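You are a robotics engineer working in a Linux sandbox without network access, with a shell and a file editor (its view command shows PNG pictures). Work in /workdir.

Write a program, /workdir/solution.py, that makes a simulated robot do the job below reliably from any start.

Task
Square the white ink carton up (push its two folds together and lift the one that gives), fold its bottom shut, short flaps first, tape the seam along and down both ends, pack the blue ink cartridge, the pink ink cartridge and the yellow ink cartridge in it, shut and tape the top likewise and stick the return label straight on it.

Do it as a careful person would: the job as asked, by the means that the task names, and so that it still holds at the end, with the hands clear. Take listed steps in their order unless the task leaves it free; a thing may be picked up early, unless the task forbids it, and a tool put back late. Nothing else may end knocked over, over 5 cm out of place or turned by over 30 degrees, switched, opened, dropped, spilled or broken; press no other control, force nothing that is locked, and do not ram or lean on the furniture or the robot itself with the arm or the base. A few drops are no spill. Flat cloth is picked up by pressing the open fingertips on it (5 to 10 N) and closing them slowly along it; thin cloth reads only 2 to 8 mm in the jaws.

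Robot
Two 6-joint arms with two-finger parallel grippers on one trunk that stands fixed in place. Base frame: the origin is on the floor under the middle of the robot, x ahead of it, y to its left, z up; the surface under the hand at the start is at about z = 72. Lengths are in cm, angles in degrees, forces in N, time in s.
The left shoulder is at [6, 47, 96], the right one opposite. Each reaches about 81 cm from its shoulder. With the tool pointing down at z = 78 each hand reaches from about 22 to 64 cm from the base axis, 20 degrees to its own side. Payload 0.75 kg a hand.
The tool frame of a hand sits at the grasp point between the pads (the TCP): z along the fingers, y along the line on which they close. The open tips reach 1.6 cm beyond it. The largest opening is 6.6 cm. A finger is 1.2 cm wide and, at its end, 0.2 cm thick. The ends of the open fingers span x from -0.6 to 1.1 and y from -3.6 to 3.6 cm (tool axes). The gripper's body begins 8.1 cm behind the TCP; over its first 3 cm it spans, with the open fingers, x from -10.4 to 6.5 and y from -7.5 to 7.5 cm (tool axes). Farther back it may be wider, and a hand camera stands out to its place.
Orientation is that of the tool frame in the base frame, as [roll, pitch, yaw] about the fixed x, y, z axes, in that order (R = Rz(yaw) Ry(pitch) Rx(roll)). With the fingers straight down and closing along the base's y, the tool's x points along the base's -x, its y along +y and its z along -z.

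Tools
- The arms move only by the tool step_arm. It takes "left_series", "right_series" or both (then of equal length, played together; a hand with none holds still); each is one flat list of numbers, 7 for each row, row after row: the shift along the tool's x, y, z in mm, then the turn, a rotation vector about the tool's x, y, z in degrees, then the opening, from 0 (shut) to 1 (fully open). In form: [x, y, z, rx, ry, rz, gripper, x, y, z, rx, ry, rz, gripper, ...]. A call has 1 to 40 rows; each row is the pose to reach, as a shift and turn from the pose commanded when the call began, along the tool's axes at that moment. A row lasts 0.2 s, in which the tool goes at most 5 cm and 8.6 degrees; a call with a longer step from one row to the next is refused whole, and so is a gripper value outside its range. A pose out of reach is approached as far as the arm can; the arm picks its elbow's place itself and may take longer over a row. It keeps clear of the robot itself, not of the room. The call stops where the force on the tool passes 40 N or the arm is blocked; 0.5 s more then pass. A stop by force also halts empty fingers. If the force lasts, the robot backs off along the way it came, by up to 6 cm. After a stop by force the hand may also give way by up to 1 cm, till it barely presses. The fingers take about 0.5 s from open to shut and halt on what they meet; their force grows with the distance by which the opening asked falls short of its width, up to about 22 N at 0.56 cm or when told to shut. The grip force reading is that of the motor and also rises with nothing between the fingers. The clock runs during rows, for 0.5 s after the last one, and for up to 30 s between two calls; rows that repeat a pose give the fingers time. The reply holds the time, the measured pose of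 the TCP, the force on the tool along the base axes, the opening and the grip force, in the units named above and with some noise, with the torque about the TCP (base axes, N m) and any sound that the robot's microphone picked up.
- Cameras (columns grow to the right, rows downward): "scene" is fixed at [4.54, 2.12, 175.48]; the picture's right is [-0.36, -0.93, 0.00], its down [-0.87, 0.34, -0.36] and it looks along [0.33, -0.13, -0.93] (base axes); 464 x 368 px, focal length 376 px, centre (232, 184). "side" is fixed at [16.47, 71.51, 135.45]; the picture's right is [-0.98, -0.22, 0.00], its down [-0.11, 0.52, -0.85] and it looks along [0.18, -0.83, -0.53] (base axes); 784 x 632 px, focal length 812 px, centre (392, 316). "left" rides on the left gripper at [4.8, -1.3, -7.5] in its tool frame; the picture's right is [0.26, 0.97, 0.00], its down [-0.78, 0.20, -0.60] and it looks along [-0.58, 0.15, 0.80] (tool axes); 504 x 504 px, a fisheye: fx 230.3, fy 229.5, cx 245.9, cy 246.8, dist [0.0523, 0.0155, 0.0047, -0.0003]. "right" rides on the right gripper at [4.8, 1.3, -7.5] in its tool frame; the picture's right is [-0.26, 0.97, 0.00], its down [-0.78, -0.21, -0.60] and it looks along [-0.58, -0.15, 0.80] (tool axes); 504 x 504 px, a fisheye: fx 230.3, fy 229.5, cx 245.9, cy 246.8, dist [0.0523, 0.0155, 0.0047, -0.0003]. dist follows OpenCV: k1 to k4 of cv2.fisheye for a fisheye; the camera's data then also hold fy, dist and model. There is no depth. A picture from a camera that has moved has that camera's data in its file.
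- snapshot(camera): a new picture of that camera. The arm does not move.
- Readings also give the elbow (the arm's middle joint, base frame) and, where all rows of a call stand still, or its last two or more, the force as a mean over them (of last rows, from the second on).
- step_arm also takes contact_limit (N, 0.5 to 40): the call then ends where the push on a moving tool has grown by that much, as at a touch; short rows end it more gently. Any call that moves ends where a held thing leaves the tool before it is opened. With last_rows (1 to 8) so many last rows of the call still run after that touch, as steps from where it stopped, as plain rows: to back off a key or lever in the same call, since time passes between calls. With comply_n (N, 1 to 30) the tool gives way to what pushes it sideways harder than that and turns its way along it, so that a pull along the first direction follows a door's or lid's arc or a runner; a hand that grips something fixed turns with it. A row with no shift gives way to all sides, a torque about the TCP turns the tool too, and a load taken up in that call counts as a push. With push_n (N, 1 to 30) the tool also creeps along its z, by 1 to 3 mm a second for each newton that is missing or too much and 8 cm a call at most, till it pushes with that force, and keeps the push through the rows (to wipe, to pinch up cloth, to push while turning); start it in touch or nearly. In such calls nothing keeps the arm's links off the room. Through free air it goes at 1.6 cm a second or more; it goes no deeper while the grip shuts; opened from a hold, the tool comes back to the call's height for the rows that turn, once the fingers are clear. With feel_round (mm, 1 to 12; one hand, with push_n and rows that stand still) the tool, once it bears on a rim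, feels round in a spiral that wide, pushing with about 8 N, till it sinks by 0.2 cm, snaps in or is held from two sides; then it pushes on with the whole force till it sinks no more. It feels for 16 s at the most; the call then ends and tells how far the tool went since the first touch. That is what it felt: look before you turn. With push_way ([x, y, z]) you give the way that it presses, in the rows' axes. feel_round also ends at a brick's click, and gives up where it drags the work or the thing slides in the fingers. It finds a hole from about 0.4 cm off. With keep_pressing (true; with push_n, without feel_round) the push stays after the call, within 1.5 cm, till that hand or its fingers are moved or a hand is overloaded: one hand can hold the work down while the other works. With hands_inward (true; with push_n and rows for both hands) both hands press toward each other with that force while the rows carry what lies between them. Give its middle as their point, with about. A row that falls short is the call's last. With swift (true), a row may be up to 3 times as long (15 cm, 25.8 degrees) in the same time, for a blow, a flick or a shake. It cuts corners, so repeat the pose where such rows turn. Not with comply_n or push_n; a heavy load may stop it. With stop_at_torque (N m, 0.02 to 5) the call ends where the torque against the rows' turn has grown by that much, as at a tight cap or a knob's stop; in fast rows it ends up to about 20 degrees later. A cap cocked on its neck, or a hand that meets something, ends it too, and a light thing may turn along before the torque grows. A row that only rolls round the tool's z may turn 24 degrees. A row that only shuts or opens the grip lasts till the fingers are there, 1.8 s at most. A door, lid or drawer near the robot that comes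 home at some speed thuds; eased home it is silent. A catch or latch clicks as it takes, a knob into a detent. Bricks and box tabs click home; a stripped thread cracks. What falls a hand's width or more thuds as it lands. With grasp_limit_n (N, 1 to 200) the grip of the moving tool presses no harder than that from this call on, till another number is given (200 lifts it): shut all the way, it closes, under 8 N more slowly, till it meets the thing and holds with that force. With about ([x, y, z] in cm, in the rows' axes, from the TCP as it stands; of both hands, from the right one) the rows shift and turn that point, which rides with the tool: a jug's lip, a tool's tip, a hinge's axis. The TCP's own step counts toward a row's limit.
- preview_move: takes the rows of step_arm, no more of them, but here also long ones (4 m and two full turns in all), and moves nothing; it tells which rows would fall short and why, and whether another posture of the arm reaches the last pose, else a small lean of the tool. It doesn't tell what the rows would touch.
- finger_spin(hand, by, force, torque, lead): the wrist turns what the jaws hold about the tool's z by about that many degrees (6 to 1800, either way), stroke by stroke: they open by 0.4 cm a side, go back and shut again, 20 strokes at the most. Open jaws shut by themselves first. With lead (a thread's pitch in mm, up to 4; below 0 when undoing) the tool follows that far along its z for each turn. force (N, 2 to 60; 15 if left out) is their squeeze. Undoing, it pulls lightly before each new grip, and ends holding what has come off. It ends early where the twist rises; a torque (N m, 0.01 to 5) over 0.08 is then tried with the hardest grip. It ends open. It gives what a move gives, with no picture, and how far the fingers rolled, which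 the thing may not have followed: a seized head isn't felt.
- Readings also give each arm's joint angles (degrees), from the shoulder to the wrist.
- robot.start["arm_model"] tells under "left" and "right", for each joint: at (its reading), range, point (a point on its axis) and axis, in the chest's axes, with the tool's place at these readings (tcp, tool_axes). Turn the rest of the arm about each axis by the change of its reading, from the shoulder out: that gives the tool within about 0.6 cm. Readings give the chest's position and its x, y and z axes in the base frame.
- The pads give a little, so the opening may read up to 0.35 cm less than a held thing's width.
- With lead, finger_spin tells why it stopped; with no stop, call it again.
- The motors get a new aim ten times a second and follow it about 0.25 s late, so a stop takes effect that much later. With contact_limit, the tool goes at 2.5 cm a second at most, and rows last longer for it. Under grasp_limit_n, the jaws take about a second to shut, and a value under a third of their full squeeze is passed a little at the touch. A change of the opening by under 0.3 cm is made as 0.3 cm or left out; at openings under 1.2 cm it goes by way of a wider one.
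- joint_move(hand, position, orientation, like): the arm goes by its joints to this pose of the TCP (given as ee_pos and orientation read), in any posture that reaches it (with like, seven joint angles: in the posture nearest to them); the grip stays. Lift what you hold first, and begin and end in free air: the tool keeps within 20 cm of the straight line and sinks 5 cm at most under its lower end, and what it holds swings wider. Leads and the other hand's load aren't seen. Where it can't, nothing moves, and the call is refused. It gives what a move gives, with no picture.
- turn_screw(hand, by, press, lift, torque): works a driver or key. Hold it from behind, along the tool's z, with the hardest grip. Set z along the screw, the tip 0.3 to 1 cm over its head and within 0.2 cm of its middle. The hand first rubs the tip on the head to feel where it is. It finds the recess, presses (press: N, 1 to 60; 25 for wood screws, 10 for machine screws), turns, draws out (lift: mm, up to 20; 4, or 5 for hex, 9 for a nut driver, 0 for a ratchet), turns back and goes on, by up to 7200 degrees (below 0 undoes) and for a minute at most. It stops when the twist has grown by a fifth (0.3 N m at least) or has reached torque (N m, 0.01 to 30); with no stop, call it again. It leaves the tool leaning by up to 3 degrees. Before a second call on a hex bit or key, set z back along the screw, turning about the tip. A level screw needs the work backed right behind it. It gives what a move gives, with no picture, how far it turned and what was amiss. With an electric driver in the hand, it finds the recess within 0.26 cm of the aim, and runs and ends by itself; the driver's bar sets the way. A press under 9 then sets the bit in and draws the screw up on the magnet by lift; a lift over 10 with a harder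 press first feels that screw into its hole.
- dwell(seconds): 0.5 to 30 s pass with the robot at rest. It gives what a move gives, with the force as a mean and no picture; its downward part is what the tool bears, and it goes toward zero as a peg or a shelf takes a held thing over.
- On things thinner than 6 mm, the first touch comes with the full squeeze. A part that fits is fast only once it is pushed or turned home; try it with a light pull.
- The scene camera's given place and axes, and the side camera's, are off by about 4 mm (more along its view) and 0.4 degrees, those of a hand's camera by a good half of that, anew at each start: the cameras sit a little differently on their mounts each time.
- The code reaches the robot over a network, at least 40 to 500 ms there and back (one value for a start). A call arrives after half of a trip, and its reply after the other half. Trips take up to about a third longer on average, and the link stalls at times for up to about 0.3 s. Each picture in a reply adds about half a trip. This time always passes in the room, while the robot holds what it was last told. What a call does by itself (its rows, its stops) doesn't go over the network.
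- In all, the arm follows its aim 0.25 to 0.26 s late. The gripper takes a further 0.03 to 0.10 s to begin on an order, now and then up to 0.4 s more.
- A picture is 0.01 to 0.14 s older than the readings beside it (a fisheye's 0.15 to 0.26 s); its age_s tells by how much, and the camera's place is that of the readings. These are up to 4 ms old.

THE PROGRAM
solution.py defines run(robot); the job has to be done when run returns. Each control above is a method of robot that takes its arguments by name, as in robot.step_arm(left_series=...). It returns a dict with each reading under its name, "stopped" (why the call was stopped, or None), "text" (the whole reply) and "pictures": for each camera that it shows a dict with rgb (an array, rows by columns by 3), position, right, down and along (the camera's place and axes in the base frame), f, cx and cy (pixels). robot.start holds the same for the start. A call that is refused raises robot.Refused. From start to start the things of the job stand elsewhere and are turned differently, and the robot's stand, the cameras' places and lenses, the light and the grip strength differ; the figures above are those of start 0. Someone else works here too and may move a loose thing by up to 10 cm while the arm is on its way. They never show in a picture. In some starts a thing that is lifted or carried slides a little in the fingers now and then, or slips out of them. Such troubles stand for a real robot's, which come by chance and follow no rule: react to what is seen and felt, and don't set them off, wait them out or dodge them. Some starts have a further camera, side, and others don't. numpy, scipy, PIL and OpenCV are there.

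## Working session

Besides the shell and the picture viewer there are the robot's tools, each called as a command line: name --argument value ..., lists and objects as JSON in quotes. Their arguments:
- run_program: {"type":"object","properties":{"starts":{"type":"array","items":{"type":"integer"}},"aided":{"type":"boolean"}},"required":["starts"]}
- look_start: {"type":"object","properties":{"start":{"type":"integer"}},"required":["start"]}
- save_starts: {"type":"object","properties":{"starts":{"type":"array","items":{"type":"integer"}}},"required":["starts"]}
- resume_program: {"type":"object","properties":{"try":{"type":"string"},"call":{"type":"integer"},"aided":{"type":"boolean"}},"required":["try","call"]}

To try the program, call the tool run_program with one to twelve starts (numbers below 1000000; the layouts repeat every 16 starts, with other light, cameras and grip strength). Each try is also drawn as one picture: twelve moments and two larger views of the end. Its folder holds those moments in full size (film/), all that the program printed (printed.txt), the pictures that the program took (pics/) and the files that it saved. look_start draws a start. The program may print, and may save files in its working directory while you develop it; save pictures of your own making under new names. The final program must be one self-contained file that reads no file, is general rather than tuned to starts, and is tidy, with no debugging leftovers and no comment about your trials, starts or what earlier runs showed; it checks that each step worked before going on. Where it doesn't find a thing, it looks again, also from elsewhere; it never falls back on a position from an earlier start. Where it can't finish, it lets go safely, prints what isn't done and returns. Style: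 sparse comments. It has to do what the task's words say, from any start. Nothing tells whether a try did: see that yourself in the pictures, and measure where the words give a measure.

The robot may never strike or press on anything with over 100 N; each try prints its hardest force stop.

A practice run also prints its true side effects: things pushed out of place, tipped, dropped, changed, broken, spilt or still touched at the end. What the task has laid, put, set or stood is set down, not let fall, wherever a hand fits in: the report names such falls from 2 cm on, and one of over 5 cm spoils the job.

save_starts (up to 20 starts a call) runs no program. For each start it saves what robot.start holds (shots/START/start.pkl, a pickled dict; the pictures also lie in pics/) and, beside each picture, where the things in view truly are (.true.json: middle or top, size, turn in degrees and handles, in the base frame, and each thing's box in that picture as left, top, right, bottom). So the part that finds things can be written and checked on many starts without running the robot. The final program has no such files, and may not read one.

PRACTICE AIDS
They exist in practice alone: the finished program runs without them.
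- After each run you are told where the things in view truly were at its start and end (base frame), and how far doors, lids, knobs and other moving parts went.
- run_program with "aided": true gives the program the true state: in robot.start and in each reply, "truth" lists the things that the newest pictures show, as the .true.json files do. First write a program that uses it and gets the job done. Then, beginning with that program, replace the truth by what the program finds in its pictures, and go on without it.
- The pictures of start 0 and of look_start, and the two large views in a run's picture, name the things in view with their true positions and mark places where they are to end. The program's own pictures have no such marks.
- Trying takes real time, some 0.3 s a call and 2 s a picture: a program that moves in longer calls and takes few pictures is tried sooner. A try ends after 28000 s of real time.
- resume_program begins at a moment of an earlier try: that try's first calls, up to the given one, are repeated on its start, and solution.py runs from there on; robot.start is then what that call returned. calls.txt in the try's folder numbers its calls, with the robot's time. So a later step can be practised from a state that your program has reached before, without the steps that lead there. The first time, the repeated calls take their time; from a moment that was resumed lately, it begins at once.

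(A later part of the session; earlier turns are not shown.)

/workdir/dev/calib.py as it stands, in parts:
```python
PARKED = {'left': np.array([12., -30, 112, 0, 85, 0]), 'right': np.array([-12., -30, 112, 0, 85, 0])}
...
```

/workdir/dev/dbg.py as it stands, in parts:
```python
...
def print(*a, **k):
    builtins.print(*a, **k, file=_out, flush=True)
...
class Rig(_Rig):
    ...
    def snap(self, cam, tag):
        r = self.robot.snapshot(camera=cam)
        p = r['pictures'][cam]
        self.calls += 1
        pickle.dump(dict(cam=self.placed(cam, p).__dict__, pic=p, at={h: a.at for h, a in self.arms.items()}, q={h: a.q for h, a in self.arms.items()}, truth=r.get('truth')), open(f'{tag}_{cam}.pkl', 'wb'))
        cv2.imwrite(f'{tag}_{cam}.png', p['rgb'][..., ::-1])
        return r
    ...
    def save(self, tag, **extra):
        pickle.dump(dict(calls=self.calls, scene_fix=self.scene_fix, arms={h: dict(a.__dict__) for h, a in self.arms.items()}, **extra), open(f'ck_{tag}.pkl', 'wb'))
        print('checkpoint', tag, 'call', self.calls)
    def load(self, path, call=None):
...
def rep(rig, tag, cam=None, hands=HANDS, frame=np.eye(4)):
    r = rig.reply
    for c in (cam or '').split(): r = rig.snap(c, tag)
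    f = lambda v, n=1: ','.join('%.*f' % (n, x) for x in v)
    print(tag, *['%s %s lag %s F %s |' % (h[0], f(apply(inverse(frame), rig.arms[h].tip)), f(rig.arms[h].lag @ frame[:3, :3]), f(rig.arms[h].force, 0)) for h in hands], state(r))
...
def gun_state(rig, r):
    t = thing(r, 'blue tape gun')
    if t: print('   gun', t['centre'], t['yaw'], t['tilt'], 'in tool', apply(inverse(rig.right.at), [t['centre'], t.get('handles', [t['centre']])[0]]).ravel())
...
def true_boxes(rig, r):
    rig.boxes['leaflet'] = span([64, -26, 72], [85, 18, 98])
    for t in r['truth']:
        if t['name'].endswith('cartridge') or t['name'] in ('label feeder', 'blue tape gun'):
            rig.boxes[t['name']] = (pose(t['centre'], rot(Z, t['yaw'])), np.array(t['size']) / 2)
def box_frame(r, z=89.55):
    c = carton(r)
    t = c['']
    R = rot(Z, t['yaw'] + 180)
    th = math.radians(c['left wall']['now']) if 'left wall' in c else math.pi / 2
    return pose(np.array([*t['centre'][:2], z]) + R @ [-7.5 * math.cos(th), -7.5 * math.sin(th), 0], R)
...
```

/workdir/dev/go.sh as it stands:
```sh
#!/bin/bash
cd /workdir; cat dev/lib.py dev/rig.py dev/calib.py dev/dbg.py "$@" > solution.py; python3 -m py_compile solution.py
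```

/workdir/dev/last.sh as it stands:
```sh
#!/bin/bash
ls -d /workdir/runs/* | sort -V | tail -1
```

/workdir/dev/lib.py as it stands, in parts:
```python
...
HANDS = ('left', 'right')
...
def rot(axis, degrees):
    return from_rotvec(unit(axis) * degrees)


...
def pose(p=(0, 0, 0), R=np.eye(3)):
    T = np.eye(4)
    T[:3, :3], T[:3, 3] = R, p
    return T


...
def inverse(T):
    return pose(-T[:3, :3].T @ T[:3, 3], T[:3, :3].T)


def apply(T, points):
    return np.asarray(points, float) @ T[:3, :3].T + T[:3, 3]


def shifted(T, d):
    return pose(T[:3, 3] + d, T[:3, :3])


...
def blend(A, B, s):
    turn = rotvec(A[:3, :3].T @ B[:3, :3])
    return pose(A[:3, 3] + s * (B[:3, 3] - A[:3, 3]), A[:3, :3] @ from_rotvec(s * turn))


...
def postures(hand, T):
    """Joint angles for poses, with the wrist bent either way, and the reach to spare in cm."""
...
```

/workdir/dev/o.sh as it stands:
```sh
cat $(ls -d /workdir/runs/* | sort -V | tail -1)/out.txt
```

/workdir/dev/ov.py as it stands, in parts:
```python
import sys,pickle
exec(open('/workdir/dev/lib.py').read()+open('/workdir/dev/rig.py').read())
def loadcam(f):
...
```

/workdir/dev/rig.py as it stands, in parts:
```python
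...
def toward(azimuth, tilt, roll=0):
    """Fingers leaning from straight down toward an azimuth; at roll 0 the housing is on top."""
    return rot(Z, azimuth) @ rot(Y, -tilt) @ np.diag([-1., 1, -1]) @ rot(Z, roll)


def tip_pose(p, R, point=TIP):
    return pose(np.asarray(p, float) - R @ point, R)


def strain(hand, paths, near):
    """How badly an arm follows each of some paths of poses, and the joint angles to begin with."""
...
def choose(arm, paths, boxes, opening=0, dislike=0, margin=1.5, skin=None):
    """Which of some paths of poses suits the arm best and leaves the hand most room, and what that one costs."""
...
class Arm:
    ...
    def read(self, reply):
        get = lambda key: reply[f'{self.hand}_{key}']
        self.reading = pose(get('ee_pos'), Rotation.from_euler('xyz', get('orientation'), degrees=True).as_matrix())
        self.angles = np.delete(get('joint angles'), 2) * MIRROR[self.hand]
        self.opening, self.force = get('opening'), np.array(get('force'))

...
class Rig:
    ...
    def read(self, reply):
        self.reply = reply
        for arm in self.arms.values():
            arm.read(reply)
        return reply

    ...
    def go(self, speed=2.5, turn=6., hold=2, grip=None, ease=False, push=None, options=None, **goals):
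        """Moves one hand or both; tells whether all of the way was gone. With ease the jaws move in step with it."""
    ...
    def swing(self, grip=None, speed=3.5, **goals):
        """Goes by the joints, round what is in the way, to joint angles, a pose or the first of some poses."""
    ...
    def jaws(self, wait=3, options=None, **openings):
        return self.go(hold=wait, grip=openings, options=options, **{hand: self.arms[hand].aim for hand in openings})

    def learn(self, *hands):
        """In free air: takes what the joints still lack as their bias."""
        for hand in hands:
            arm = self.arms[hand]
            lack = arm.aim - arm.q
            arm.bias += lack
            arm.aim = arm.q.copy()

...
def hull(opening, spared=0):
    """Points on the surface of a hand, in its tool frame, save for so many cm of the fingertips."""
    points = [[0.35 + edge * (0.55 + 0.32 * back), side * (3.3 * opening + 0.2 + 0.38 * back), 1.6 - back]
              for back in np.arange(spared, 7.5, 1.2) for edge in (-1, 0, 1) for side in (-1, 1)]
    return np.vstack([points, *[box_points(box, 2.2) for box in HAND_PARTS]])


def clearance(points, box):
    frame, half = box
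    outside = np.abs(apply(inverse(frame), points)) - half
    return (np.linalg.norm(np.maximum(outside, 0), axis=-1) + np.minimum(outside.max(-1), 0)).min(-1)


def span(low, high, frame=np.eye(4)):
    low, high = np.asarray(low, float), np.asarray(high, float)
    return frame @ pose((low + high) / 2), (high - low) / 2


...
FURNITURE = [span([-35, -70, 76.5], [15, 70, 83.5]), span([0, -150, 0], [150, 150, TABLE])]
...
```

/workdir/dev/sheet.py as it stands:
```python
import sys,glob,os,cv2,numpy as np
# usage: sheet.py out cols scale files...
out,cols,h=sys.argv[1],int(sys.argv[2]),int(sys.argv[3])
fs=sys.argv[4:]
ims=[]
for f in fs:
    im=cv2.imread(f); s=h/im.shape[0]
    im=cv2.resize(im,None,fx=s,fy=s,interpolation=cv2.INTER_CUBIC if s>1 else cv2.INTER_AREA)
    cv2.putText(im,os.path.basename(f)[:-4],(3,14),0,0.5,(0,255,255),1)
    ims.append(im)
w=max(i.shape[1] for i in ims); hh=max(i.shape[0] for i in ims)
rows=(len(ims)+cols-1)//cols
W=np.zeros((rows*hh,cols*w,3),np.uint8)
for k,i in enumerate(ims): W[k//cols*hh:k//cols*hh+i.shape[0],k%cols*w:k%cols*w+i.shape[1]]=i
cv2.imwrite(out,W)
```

resume_program --try "042_start11" --call 175 --aided true

```text
start 11: the program ran to its end; ended at 373 s after 23 calls; force stops 0; side effects: ink carton back bottom is still touched; ink carton front bottom is still touched; ink carton back is still touched; picture: runs/045_start11/film.png
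truly, at the start (base frame, cm): blue ink cartridge middle [34.3, -34.0, 74.6], turned 3.0 degrees; white ink carton inside top [43.3, 0.0, 79.8], turned -90.0 degrees; pink ink cartridge middle [56.4, -33.7, 74.6], turned -82.0 degrees; yellow ink cartridge middle [47.7, -34.0, 74.6], turned 2.0 degrees; return label middle [55.3, 25.5, 79.5], turned -90.0 degrees; white ink carton left bottom flap middle [39.3, 3.5, 72.8], turned to 0.0 degrees (shut 90.0, open 0.0); white ink carton front bottom flap middle [38.9, 0.0, 72.2], turned to 0.0 degrees (shut 90.0, open 0.0); white ink carton left wall middle [47.8, 3.5, 72.8], turned to 2.0 degrees (shut 90.0, open 0.0); white ink carton right bottom flap middle [39.3, -18.5, 72.4], turned to -0.0 degrees (shut 90.0, open 0.0); white ink carton back bottom flap middle [38.9, -15.0, 73.1], turned to 0.0 degrees (shut 90.0, open 0.0); white ink carton left top flap middle [56.3, 3.5, 72.8], turned to 0.0 degrees (shut 90.0, open 0.0); white ink carton right wall middle [47.8, -18.5, 72.4], turned to 2.0 degrees (shut 90.0, open 0.0); white ink carton back wall middle [47.8, -15.0, 73.1], turned to 178.0 degrees (shut 90.0, open 0.0); white ink carton front top flap middle [56.7, 0.0, 72.2], turned to 0.0 degrees (shut 90.0, open 0.0); blue tape gun middle [51.2, -47.3, 74.9], turned -2.0 degrees; label feeder middle [57.9, 25.5, 75.7], turned -90.0 degrees
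truly, at the end (base frame, cm): white ink carton middle [31.6, -14.1, 84.6], turned -82.0 degrees; blue ink cartridge middle [34.3, -34.0, 74.6], turned 3.0 degrees; white ink carton inside top [39.2, -13.0, 89.1], turned -82.0 degrees; pink ink cartridge middle [56.4, -33.7, 74.6], turned -82.0 degrees; yellow ink cartridge middle [48.2, -34.0, 74.6], turned -1.0 degrees; return label middle [55.3, 25.5, 79.5], turned -90.0 degrees; white ink carton back bottom flap middle [44.7, -12.9, 92.8], turned to 35.7 degrees (shut 90.0, open 0.0); white ink carton front bottom flap middle [31.8, -14.1, 93.5], turned to 2.2 degrees (shut 90.0, open 0.0); white ink carton right bottom flap middle [40.4, -20.6, 89.2], turned to 92.1 degrees (shut 90.0, open 0.0); white ink carton back wall middle [46.9, -12.6, 84.6], turned to 92.5 degrees (shut 90.0, open 0.0); white ink carton left bottom flap middle [38.1, -6.0, 89.9], turned to 82.0 degrees (shut 90.0, open 0.0); white ink carton right wall middle [40.8, -24.4, 84.6], turned to 87.5 degrees (shut 90.0, open 0.0); white ink carton front top flap middle [31.7, -14.1, 75.8], turned to 1.1 degrees (shut 90.0, open 0.0); white ink carton left wall middle [37.7, -2.3, 84.6], turned to 87.5 degrees (shut 90.0, open 0.0); white ink carton back top flap middle [46.9, -12.6, 75.8], turned to -0.1 degrees (shut 90.0, open 0.0); white ink carton right top flap middle [40.8, -24.4, 76.2], turned to 0.4 degrees (shut 90.0, open 0.0)
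truly, parts that move: white ink carton left bottom flap turns from 90 (shut) to 0 (open) degrees: 0 at the start, 0 to 109.4 on the way, 82 at the end; white ink carton front bottom flap turns from 90 (shut) to 0 (open) degrees: 0 at the start, 0 to 13.9 on the way, 2.2 at the end; white ink carton left wall turns from 90 (shut) to 0 (open) degrees: 2 at the start, 2 to 89.7 on the way, 87.5 at the end; white ink carton right bottom flap turns from 90 (shut) to 0 (open) degrees: -0 at the start, -0 to 152 on the way, 92.1 at the end; white ink carton back bottom flap turns from 90 (shut) to 0 (open) degrees: 0 at the start, 0 to 35.7 on the way, 35.7 at the end; white ink carton left top flap turns from 90 (shut) to 0 (open) degrees: 0 at the start, -0.6 to 0 on the way, -0.6 at the end; white ink carton right wall turns from 90 (shut) to 0 (open) degrees: 2 at the start, 2 to 89.7 on the way, 87.5 at the end; white ink carton back wall turns from 90 (shut) to 0 (open) degrees: 178 at the start, 90.3 to 178 on the way, 92.5 at the end
```

```bash
cd /workdir; dev/o.sh
```

```text
left (-115, 16, 2) 6.694238152525632
right (90, 8, 2) 0.9229479328030483
in l 9.0,1.4,-0.3 lag -0.2,0.6,-1.8 F 1,2,15 | r -8.7,-2.0,-2.0 lag -0.1,0.0,-0.1 F 1,-0,0 |  C=[30.5, 2.6, 84.6]/-125/90 bt=1 fb=4 lb=96 lt=-1 LW=88 rb=112
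closed l 10.8,1.2,-0.1 lag -0.3,0.8,-2.0 F 3,-2,14 | r -10.4,-2.1,-2.2 lag -0.1,0.1,0.1 F 2,3,2 |  C=[30.4, 2.8, 84.6]/-125/90 fb=1 lb=109 lt=-1 LW=87 rb=148
1.85 1.77
dragged l -0.1,-0.6,-0.2 lag -1.5,0.9,-1.9 F -0,9,13 | r -11.1,-19.3,-2.2 lag 0.3,0.3,0.1 F -2,-4,2 |  C=[33.2, -14.9, 84.6]/-73/90 bt=-2 fb=1 lb=109 lt=-1 LW=87 rb=152
up l -1.6,0.2,10.3 lag -0.1,0.1,-0.3 F -2,3,-1 | r -10.8,-18.8,10.1 lag 0.2,-0.1,-0.1 F -5,-3,-2 |  C=[33.0, -16.0, 84.6]/-70/90 bt=-1 fb=1 lb=80 lt=-1 LW=88 rb=92
left orientation (-30, 60, 90) 1.98
right orientation (120, 75, 90) 13.34
a-10 l 0.1,8.6,4.7 lag -0.1,-0.1,0.2 F 0,-7,-0 | r -0.0,-8.5,5.2 lag 0.0,0.0,-0.4 F -6,-2,-1 |  C=[32.4, -15.9, 84.6]/-72/90 bb=1 bt=-1 fb=1 ft=1 lb=79 LW=88 rb=92
a30 l -0.4,8.0,5.2 lag 0.4,-2.9,-0.8 F -9,-8,2 | r -0.6,-5.9,5.4 lag 0.6,0.8,-1.0 F 12,3,1 |  C=[31.6, -15.3, 84.6]/-78/90 bb=16 bt=-1 fb=14 ft=2 lb=79 LW=90 rb=92
a60 l -0.6,9.3,3.4 lag 0.6,-6.1,-0.8 F -17,-1,1 | r -0.9,-4.7,5.3 lag 0.9,1.5,-2.6 F 16,2,9 |  C=[31.1, -15.2, 84.6]/-80/90 bb=24 bt=-2 fb=10 ft=4 lb=80 LW=89 rb=92
a80 l -0.7,9.3,1.6 lag 0.7,-6.8,-0.5 F -17,-7,3 | r -0.8,-4.3,4.9 lag 0.8,1.9,-3.8 F 22,3,20 |  C=[31.6, -14.1, 84.6]/-82/90 bb=36 fb=2 ft=1 lb=82 LW=88 rb=92
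```

```bash
cd /workdir; cat > /tmp/s5.py <<'E'
exec(open('/workdir/dev/lib.py').read()+open('/workdir/dev/rig.py').read())
np.set_printoptions(precision=0, suppress=True, linewidth=200)
def gunpose(p, psi, lam):
    t = rot(Z, psi) @ X
    l = math.radians(lam)
    u = -(math.cos(l) * Z + math.sin(l) * t); v = -(math.cos(l) * t - math.sin(l) * Z)
    return pose(p, np.column_stack([u, v, np.cross(u, v)]))
GT=pose(R=rot(Z,180))@pose([-18.5,-3.3,2.35], rot(Y,10)@np.diag([-1.,1,-1]))
ORI = [(a, t, r) for a in range(-180, 0, 15) for t in (10, 20, 30, 45, 60, 75) for r in range(-180, 180, 45)]
RS = np.array([tip_pose([0, 0, 0], toward(*o)) for o in ORI])
left=Arm('left'); left.aim=np.array([-40,10,100,0,60,0.])
for l0,l1 in ((0,55),(-50,70)):
  res=[]
  for x in range(34,50,3):
    for y in range(-14,7,4):
      for psi in range(90,151,15):
        t=rot(Z,psi)@X; tot=0
        for top in (90.1,82.7):
          pts=[(-12.5,top-5,l0),(-12.5,top,l0*.8),(-11,top+1.2,min(l0/3,0)),(-5,top+1.2,-5),(5,top+1.2,0),(11,top+1.2,l1/3),(12.5,top,l1*.9),(12.5,top-5,l1)]
          path=np.array([gunpose(np.array([x,y,z])+s*t,psi,l)@inverse(GT) for s,z,l in pts])
          c,q=strain('right',path,np.zeros(6))
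          P=hull(.3)@path[:,:3,:3].swapaxes(1,2)+path[:,None,:3,3]
          room=min(clearance(P,b).min() for b in FURNITURE+[span([63,-26,72],[85,18,98])])
          tot=max(tot,c+max(0,1.5-room))
        if tot<5:
          C=pose([x,y,82.7],rot(Z,psi))
          k,cl=choose(left,(pose(apply(C,[0,-6,0]))@RS)[:,None],[span([-50,-3.2,-20],[50,50,50],C),span([-11,-7.5,-10],[11,7.5,0],C),span([63,-26,72],[85,18,98])],skin=hull(0,2.4))
          res.append((round(float(tot+cl),2),round(float(tot),2),x,y,psi,ORI[k]))
  res.sort(key=lambda r:r[0])
  print(l0,l1)
  for r in res[:10]: print('  ',*r)
E
python3 /tmp/s5.py
```

```text
0 55
   1.12 0.99 34 -2 150 (-120, 30, -135)
   1.2 0.89 34 -6 150 (-105, 45, -45)
   1.2 1.09 34 2 150 (-120, 30, -135)
   1.26 0.83 37 -6 150 (-105, 45, -45)
   1.29 1.01 37 -2 150 (-120, 30, -135)
   1.3 0.83 34 -10 150 (-105, 45, -45)
   1.3 1.18 37 2 150 (-120, 30, -135)
   1.39 1.29 34 6 150 (-120, 30, -135)
   1.4 0.83 40 -6 150 (-105, 45, -45)
   1.4 0.98 40 -2 150 (-105, 45, -45)
-50 70
   4.32 2.57 46 -10 135 (-90, 45, -90)
   4.63 2.12 49 -10 135 (-75, 60, -90)
   4.66 2.14 43 -10 120 (-90, 60, -90)
   4.69 1.21 49 -14 135 (-75, 60, -90)
   5.02 1.16 43 -14 120 (-90, 60, -90)
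   5.14 2.59 46 -14 135 (-75, 60, -90)
   5.33 2.74 40 -14 120 (-90, 60, -90)
   5.77 3.81 40 -10 120 (-105, 45, -135)
   5.86 4.83 43 -6 135 (-90, 45, -90)
   5.94 4.65 43 -10 135 (-90, 45, -90)
```

```bash
cd /workdir; cat > dev/e27.py <<'E'
def run(robot):
    rig = Rig(robot)
    rig.load('044_start11/ck_long.pkl')
    r = rig.snap('scene', 's0')
    true_boxes(rig, r)
    C = box_frame(r, 89.9)
    D = pose([38, -5, 89.9], rot(Z, 142))
    def R(t, c='scene'):
        rep(rig, t, c, frame=C)
    rig.boxes['carton'] = span([-11.5, -8, -18], [11.5, 8, 5], C)
    W = {'left': np.eye(4), 'right': pose(R=rot(Z, 180))}
    hands = lambda C, out: {h: C @ W[h] @ tip_pose([11.5 + out, 0, -2.5], toward(180, 35)) for h in HANDS}
    way = [hands(blend(C, D, s), -.7) for s in np.linspace(0, 1, 9)]
    for h in HANDS: print(strain(h, np.array([w[h] for w in way]), rig.arms[h].aim))
    rig.swing(**{h: [hands(C, 3)[h]] + [w[h] for w in way] for h in HANDS}, grip={'left': 1, 'right': 1})
    rig.learn(*HANDS)
    rig.go(**way[0], speed=.8)
    R('clamp')
    rig.go(**{h: [w[h] for w in way] for h in HANDS}, speed=1.2, turn=3)
    R('carried')
    rig.go(**hands(D, 3))
    C = box_frame(rig.snap('scene', 's1'), 89.9); print(C)
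    rig.boxes['carton'] = span([-11.5, -8, -18], [11.5, 8, 5], C)
    G = pose([65.15, -52.9, 74.9], rot(Z, -2))
    T = G @ pose([-18.6, 3.4, -.9], rot(Z, -9) @ np.diag([1., -1, -1]))
    print(postures('right', T))
    rig.swing(right=shifted(T, Z * 12), left=PARKED['left'], grip={'right': .7})
    rig.go(right=shifted(T, Z * 4)); rig.learn('right')
    rig.go(right=T, speed=1)
    rig.jaws(right=0, wait=3)
    rig.go(right=shifted(T, Z * 22), speed=1)
    print(rig.right.opening, rig.right.q, rig.right.lag)
    gun_state(rig, rig.snap('scene', 'g')); rig.snap('side', 'g'); rig.snap('right', 'g')
    rig.save('gun', C=C)
E
dev/go.sh dev/e27.py
```

```text
(no output)
```

resume_program --try "044_start11" --call 207 --aided true

```text
start 11: the program ran to its end; ended at 431 s after 16 calls; force stops 0; side effects: ink gun is still touched; picture: runs/046_start11/film.png
truly, at the start (base frame, cm): blue ink cartridge middle [34.3, -34.0, 74.6], turned 3.0 degrees; white ink carton inside top [43.3, 0.0, 79.8], turned -90.0 degrees; pink ink cartridge middle [56.4, -33.7, 74.6], turned -82.0 degrees; yellow ink cartridge middle [47.7, -34.0, 74.6], turned 2.0 degrees; return label middle [55.3, 25.5, 79.5], turned -90.0 degrees; white ink carton left bottom flap middle [39.3, 3.5, 72.8], turned to 0.0 degrees (shut 90.0, open 0.0); white ink carton front bottom flap middle [38.9, 0.0, 72.2], turned to 0.0 degrees (shut 90.0, open 0.0); white ink carton left wall middle [47.8, 3.5, 72.8], turned to 2.0 degrees (shut 90.0, open 0.0); white ink carton right bottom flap middle [39.3, -18.5, 72.4], turned to -0.0 degrees (shut 90.0, open 0.0); white ink carton back bottom flap middle [38.9, -15.0, 73.1], turned to 0.0 degrees (shut 90.0, open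 0.0); white ink carton left top flap middle [56.3, 3.5, 72.8], turned to 0.0 degrees (shut 90.0, open 0.0); white ink carton right wall middle [47.8, -18.5, 72.4], turned to 2.0 degrees (shut 90.0, open 0.0); white ink carton back wall middle [47.8, -15.0, 73.1], turned to 178.0 degrees (shut 90.0, open 0.0); white ink carton front top flap middle [56.7, 0.0, 72.2], turned to 0.0 degrees (shut 90.0, open 0.0); blue tape gun middle [51.2, -47.3, 74.9], turned -2.0 degrees; label feeder middle [57.9, 25.5, 75.7], turned -90.0 degrees
truly, at the end (base frame, cm): white ink carton middle [39.0, -4.0, 84.6], turned -37.0 degrees; blue ink cartridge middle [34.3, -34.0, 74.6], turned 3.0 degrees; white ink carton inside top [43.6, 2.1, 89.1], turned -37.0 degrees; pink ink cartridge middle [56.4, -33.7, 74.6], turned -82.0 degrees; yellow ink cartridge middle [48.2, -34.0, 74.6], turned -1.0 degrees; return label middle [55.3, 25.5, 79.5], turned -90.0 degrees; blue tape gun middle [51.6, -48.1, 93.0], turned -11.0 degrees
truly, parts that move: white ink carton left bottom flap turns from 90 (shut) to 0 (open) degrees: 0 at the start, 0 to 155.9 on the way, 88.7 at the end; white ink carton front bottom flap turns from 90 (shut) to 0 (open) degrees: 0 at the start, 0 to 89.9 on the way, 51.1 at the end; white ink carton left wall turns from 90 (shut) to 0 (open) degrees: 2 at the start, 2 to 90 on the way, 87.4 at the end; white ink carton right bottom flap turns from 90 (shut) to 0 (open) degrees: -0 at the start, -0 to 164.1 on the way, 92.3 at the end; white ink carton back bottom flap turns from 90 (shut) to 0 (open) degrees: 0 at the start, 0 to 89.6 on the way, 52 at the end; white ink carton left top flap turns from 90 (shut) to 0 (open) degrees: 0 at the start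, -0.6 to 0 on the way, -0.6 at the end; white ink carton right wall turns from 90 (shut) to 0 (open) degrees: 2 at the start, 2 to 90 on the way, 87.4 at the end; white ink carton back wall turns from 90 (shut) to 0 (open) degrees: 178 at the start, 90 to 178 on the way, 92.6 at the end
```

```bash
cd /workdir; dev/o.sh; r=$(dev/last.sh); python3 dev/sheet.py v/a.png 3 500 $r/g_scene.png $r/g_side.png $r/g_right.png
```

```text
(np.float64(0.8984919137978291), array([-35.11,  47.11,  55.96, -35.35,  81.53, 100.71]))
(np.float64(1.6432976108158637), array([ 58.39,   5.72, 126.07, -17.65,  14.07,  23.21]))
clamp l 12.4,-0.2,-2.9 lag -1.6,0.2,0.4 F 2,9,-0 | r -11.4,0.1,-2.9 lag 0.6,-0.1,0.4 F -5,-8,-1 |  C=[31.2, 2.4, 84.6]/-127/90 bb=52 fb=51 ft=1 lb=88 lt=-1 LW=89 rb=92
carried l -1.4,8.5,-2.7 lag 0.1,-0.2,0.2 F -5,3,0 | r -1.1,-15.1,-2.5 lag 0.2,1.9,-0.0 F 11,-4,0 |  C=[39.4, -4.2, 84.6]/-36/90 bb=52 fb=51 ft=1 lb=89 lt=-1 LW=87 rb=92
[[-0.8  -0.6   0.   43.78]
 [ 0.6  -0.8   0.    1.78]
 [ 0.    0.    1.   89.9 ]
 [ 0.    0.    0.    1.  ]]
(array([[  -2.61,   34.53,  106.65,    0.  ,   38.82, -171.61],
       [  -2.61,   34.53,  106.65, -180.  ,  -38.82,    8.39]]), np.float64(19.817266634537106))
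2.18 [  -2.96   12.42   94.79   -0.4    74.06 -171.63] [0.31 0.39 0.84]
   gun [51.6, -48.1, 93.0] -11.0 38 in tool [ 4.91 -2.14  2.03 -2.51 -0.33 -3.58]
checkpoint gun call 223
```

View /workdir/v/a.png

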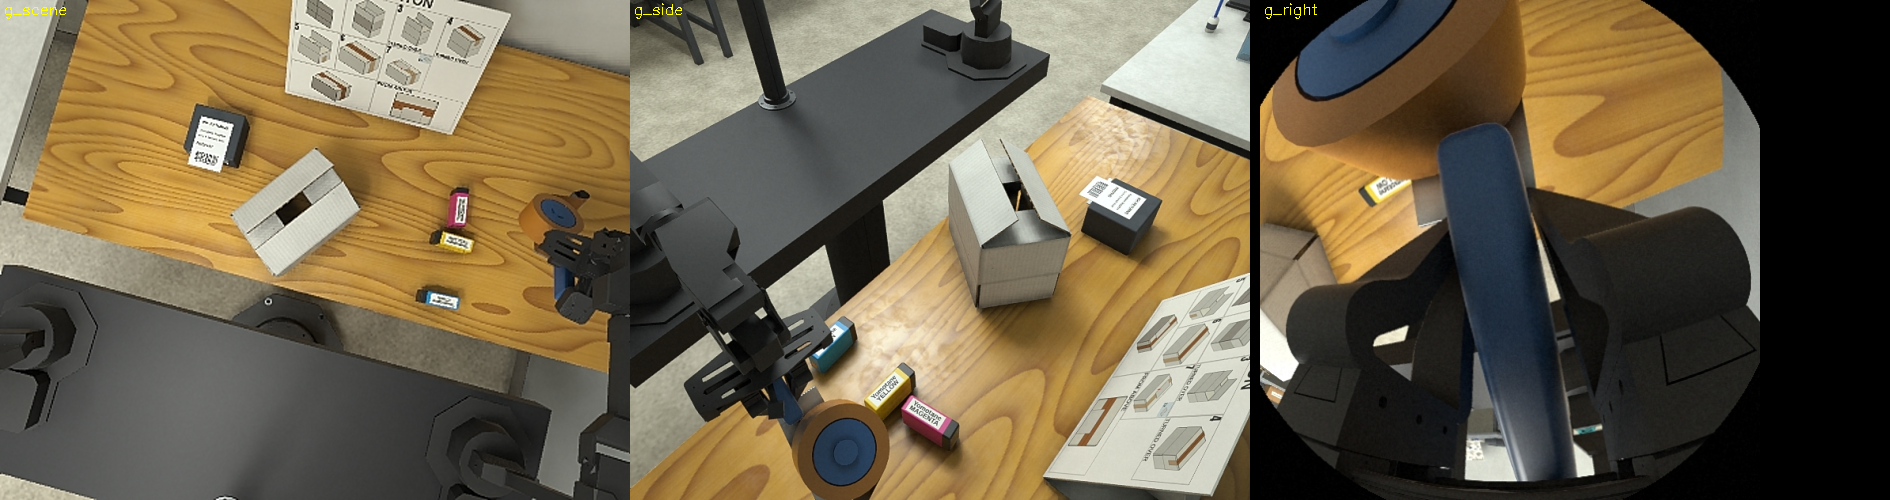

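```bash
cd /workdir; ls; ls dev; wc -l dev/*.py; cat dev/go.sh dev/o.sh dev/last.sh
```

```text
__pycache__
dev
pics
runs
shots
solution.py
start0
v
a1.py
a2.py
a3.py
a4.py
a5.py
a6.py
a7.py
a8.py
a9.py
base0.py
calib.py
crop.py
dbg.py
e1.py
e10.py
e11.py
e12.py
e13.py
e14.py
e15.py
e16.py
e17.py
e18.py
e19.py
e2.py
e20.py
e21.py
e22.py
e23.py
e24.py
e25.py
e26.py
e27.py
e3.py
e3b.py
e4.py
e5.py
e6.py
e7.py
e8.py
e9.py
go.sh
ik.py
last.sh
lib.py
o.sh
ov.py
rig.py
rig0.py
sheet.py
view.py
   15 dev/a1.py
   15 dev/a2.py
   19 dev/a3.py
   18 dev/a4.py
   23 dev/a5.py
   22 dev/a6.py
   63 dev/a7.py
   34 dev/a8.py
   26 dev/a9.py
   23 dev/base0.py
  121 dev/calib.py
    8 dev/crop.py
  110 dev/dbg.py
   18 dev/e1.py
   23 dev/e10.py
    5 dev/e11.py
   20 dev/e12.py
   24 dev/e13.py
   22 dev/e14.py
   23 dev/e15.py
   30 dev/e16.py
    8 dev/e17.py
   25 dev/e18.py
   63 dev/e19.py
   21 dev/e2.py
   27 dev/e20.py
   21 dev/e21.py
   24 dev/e22.py
   25 dev/e23.py
   23 dev/e24.py
   42 dev/e25.py
   46 dev/e26.py
   34 dev/e27.py
   21 dev/e3.py
   12 dev/e3b.py
   13 dev/e4.py
   18 dev/e5.py
   16 dev/e6.py
   17 dev/e7.py
   32 dev/e8.py
   16 dev/e9.py
    7 dev/ik.py
  151 dev/lib.py
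   21 dev/ov.py
  292 dev/rig.py
  159 dev/rig0.py
   15 dev/sheet.py
   19 dev/view.py
 1830 total
#!/bin/bash
cd /workdir; cat dev/lib.py dev/rig.py dev/calib.py dev/dbg.py "$@" > solution.py; python3 -m py_compile solution.py
cat $(ls -d /workdir/runs/* | sort -V | tail -1)/out.txt
#!/bin/bash
ls -d /workdir/runs/* | sort -V | tail -1
```

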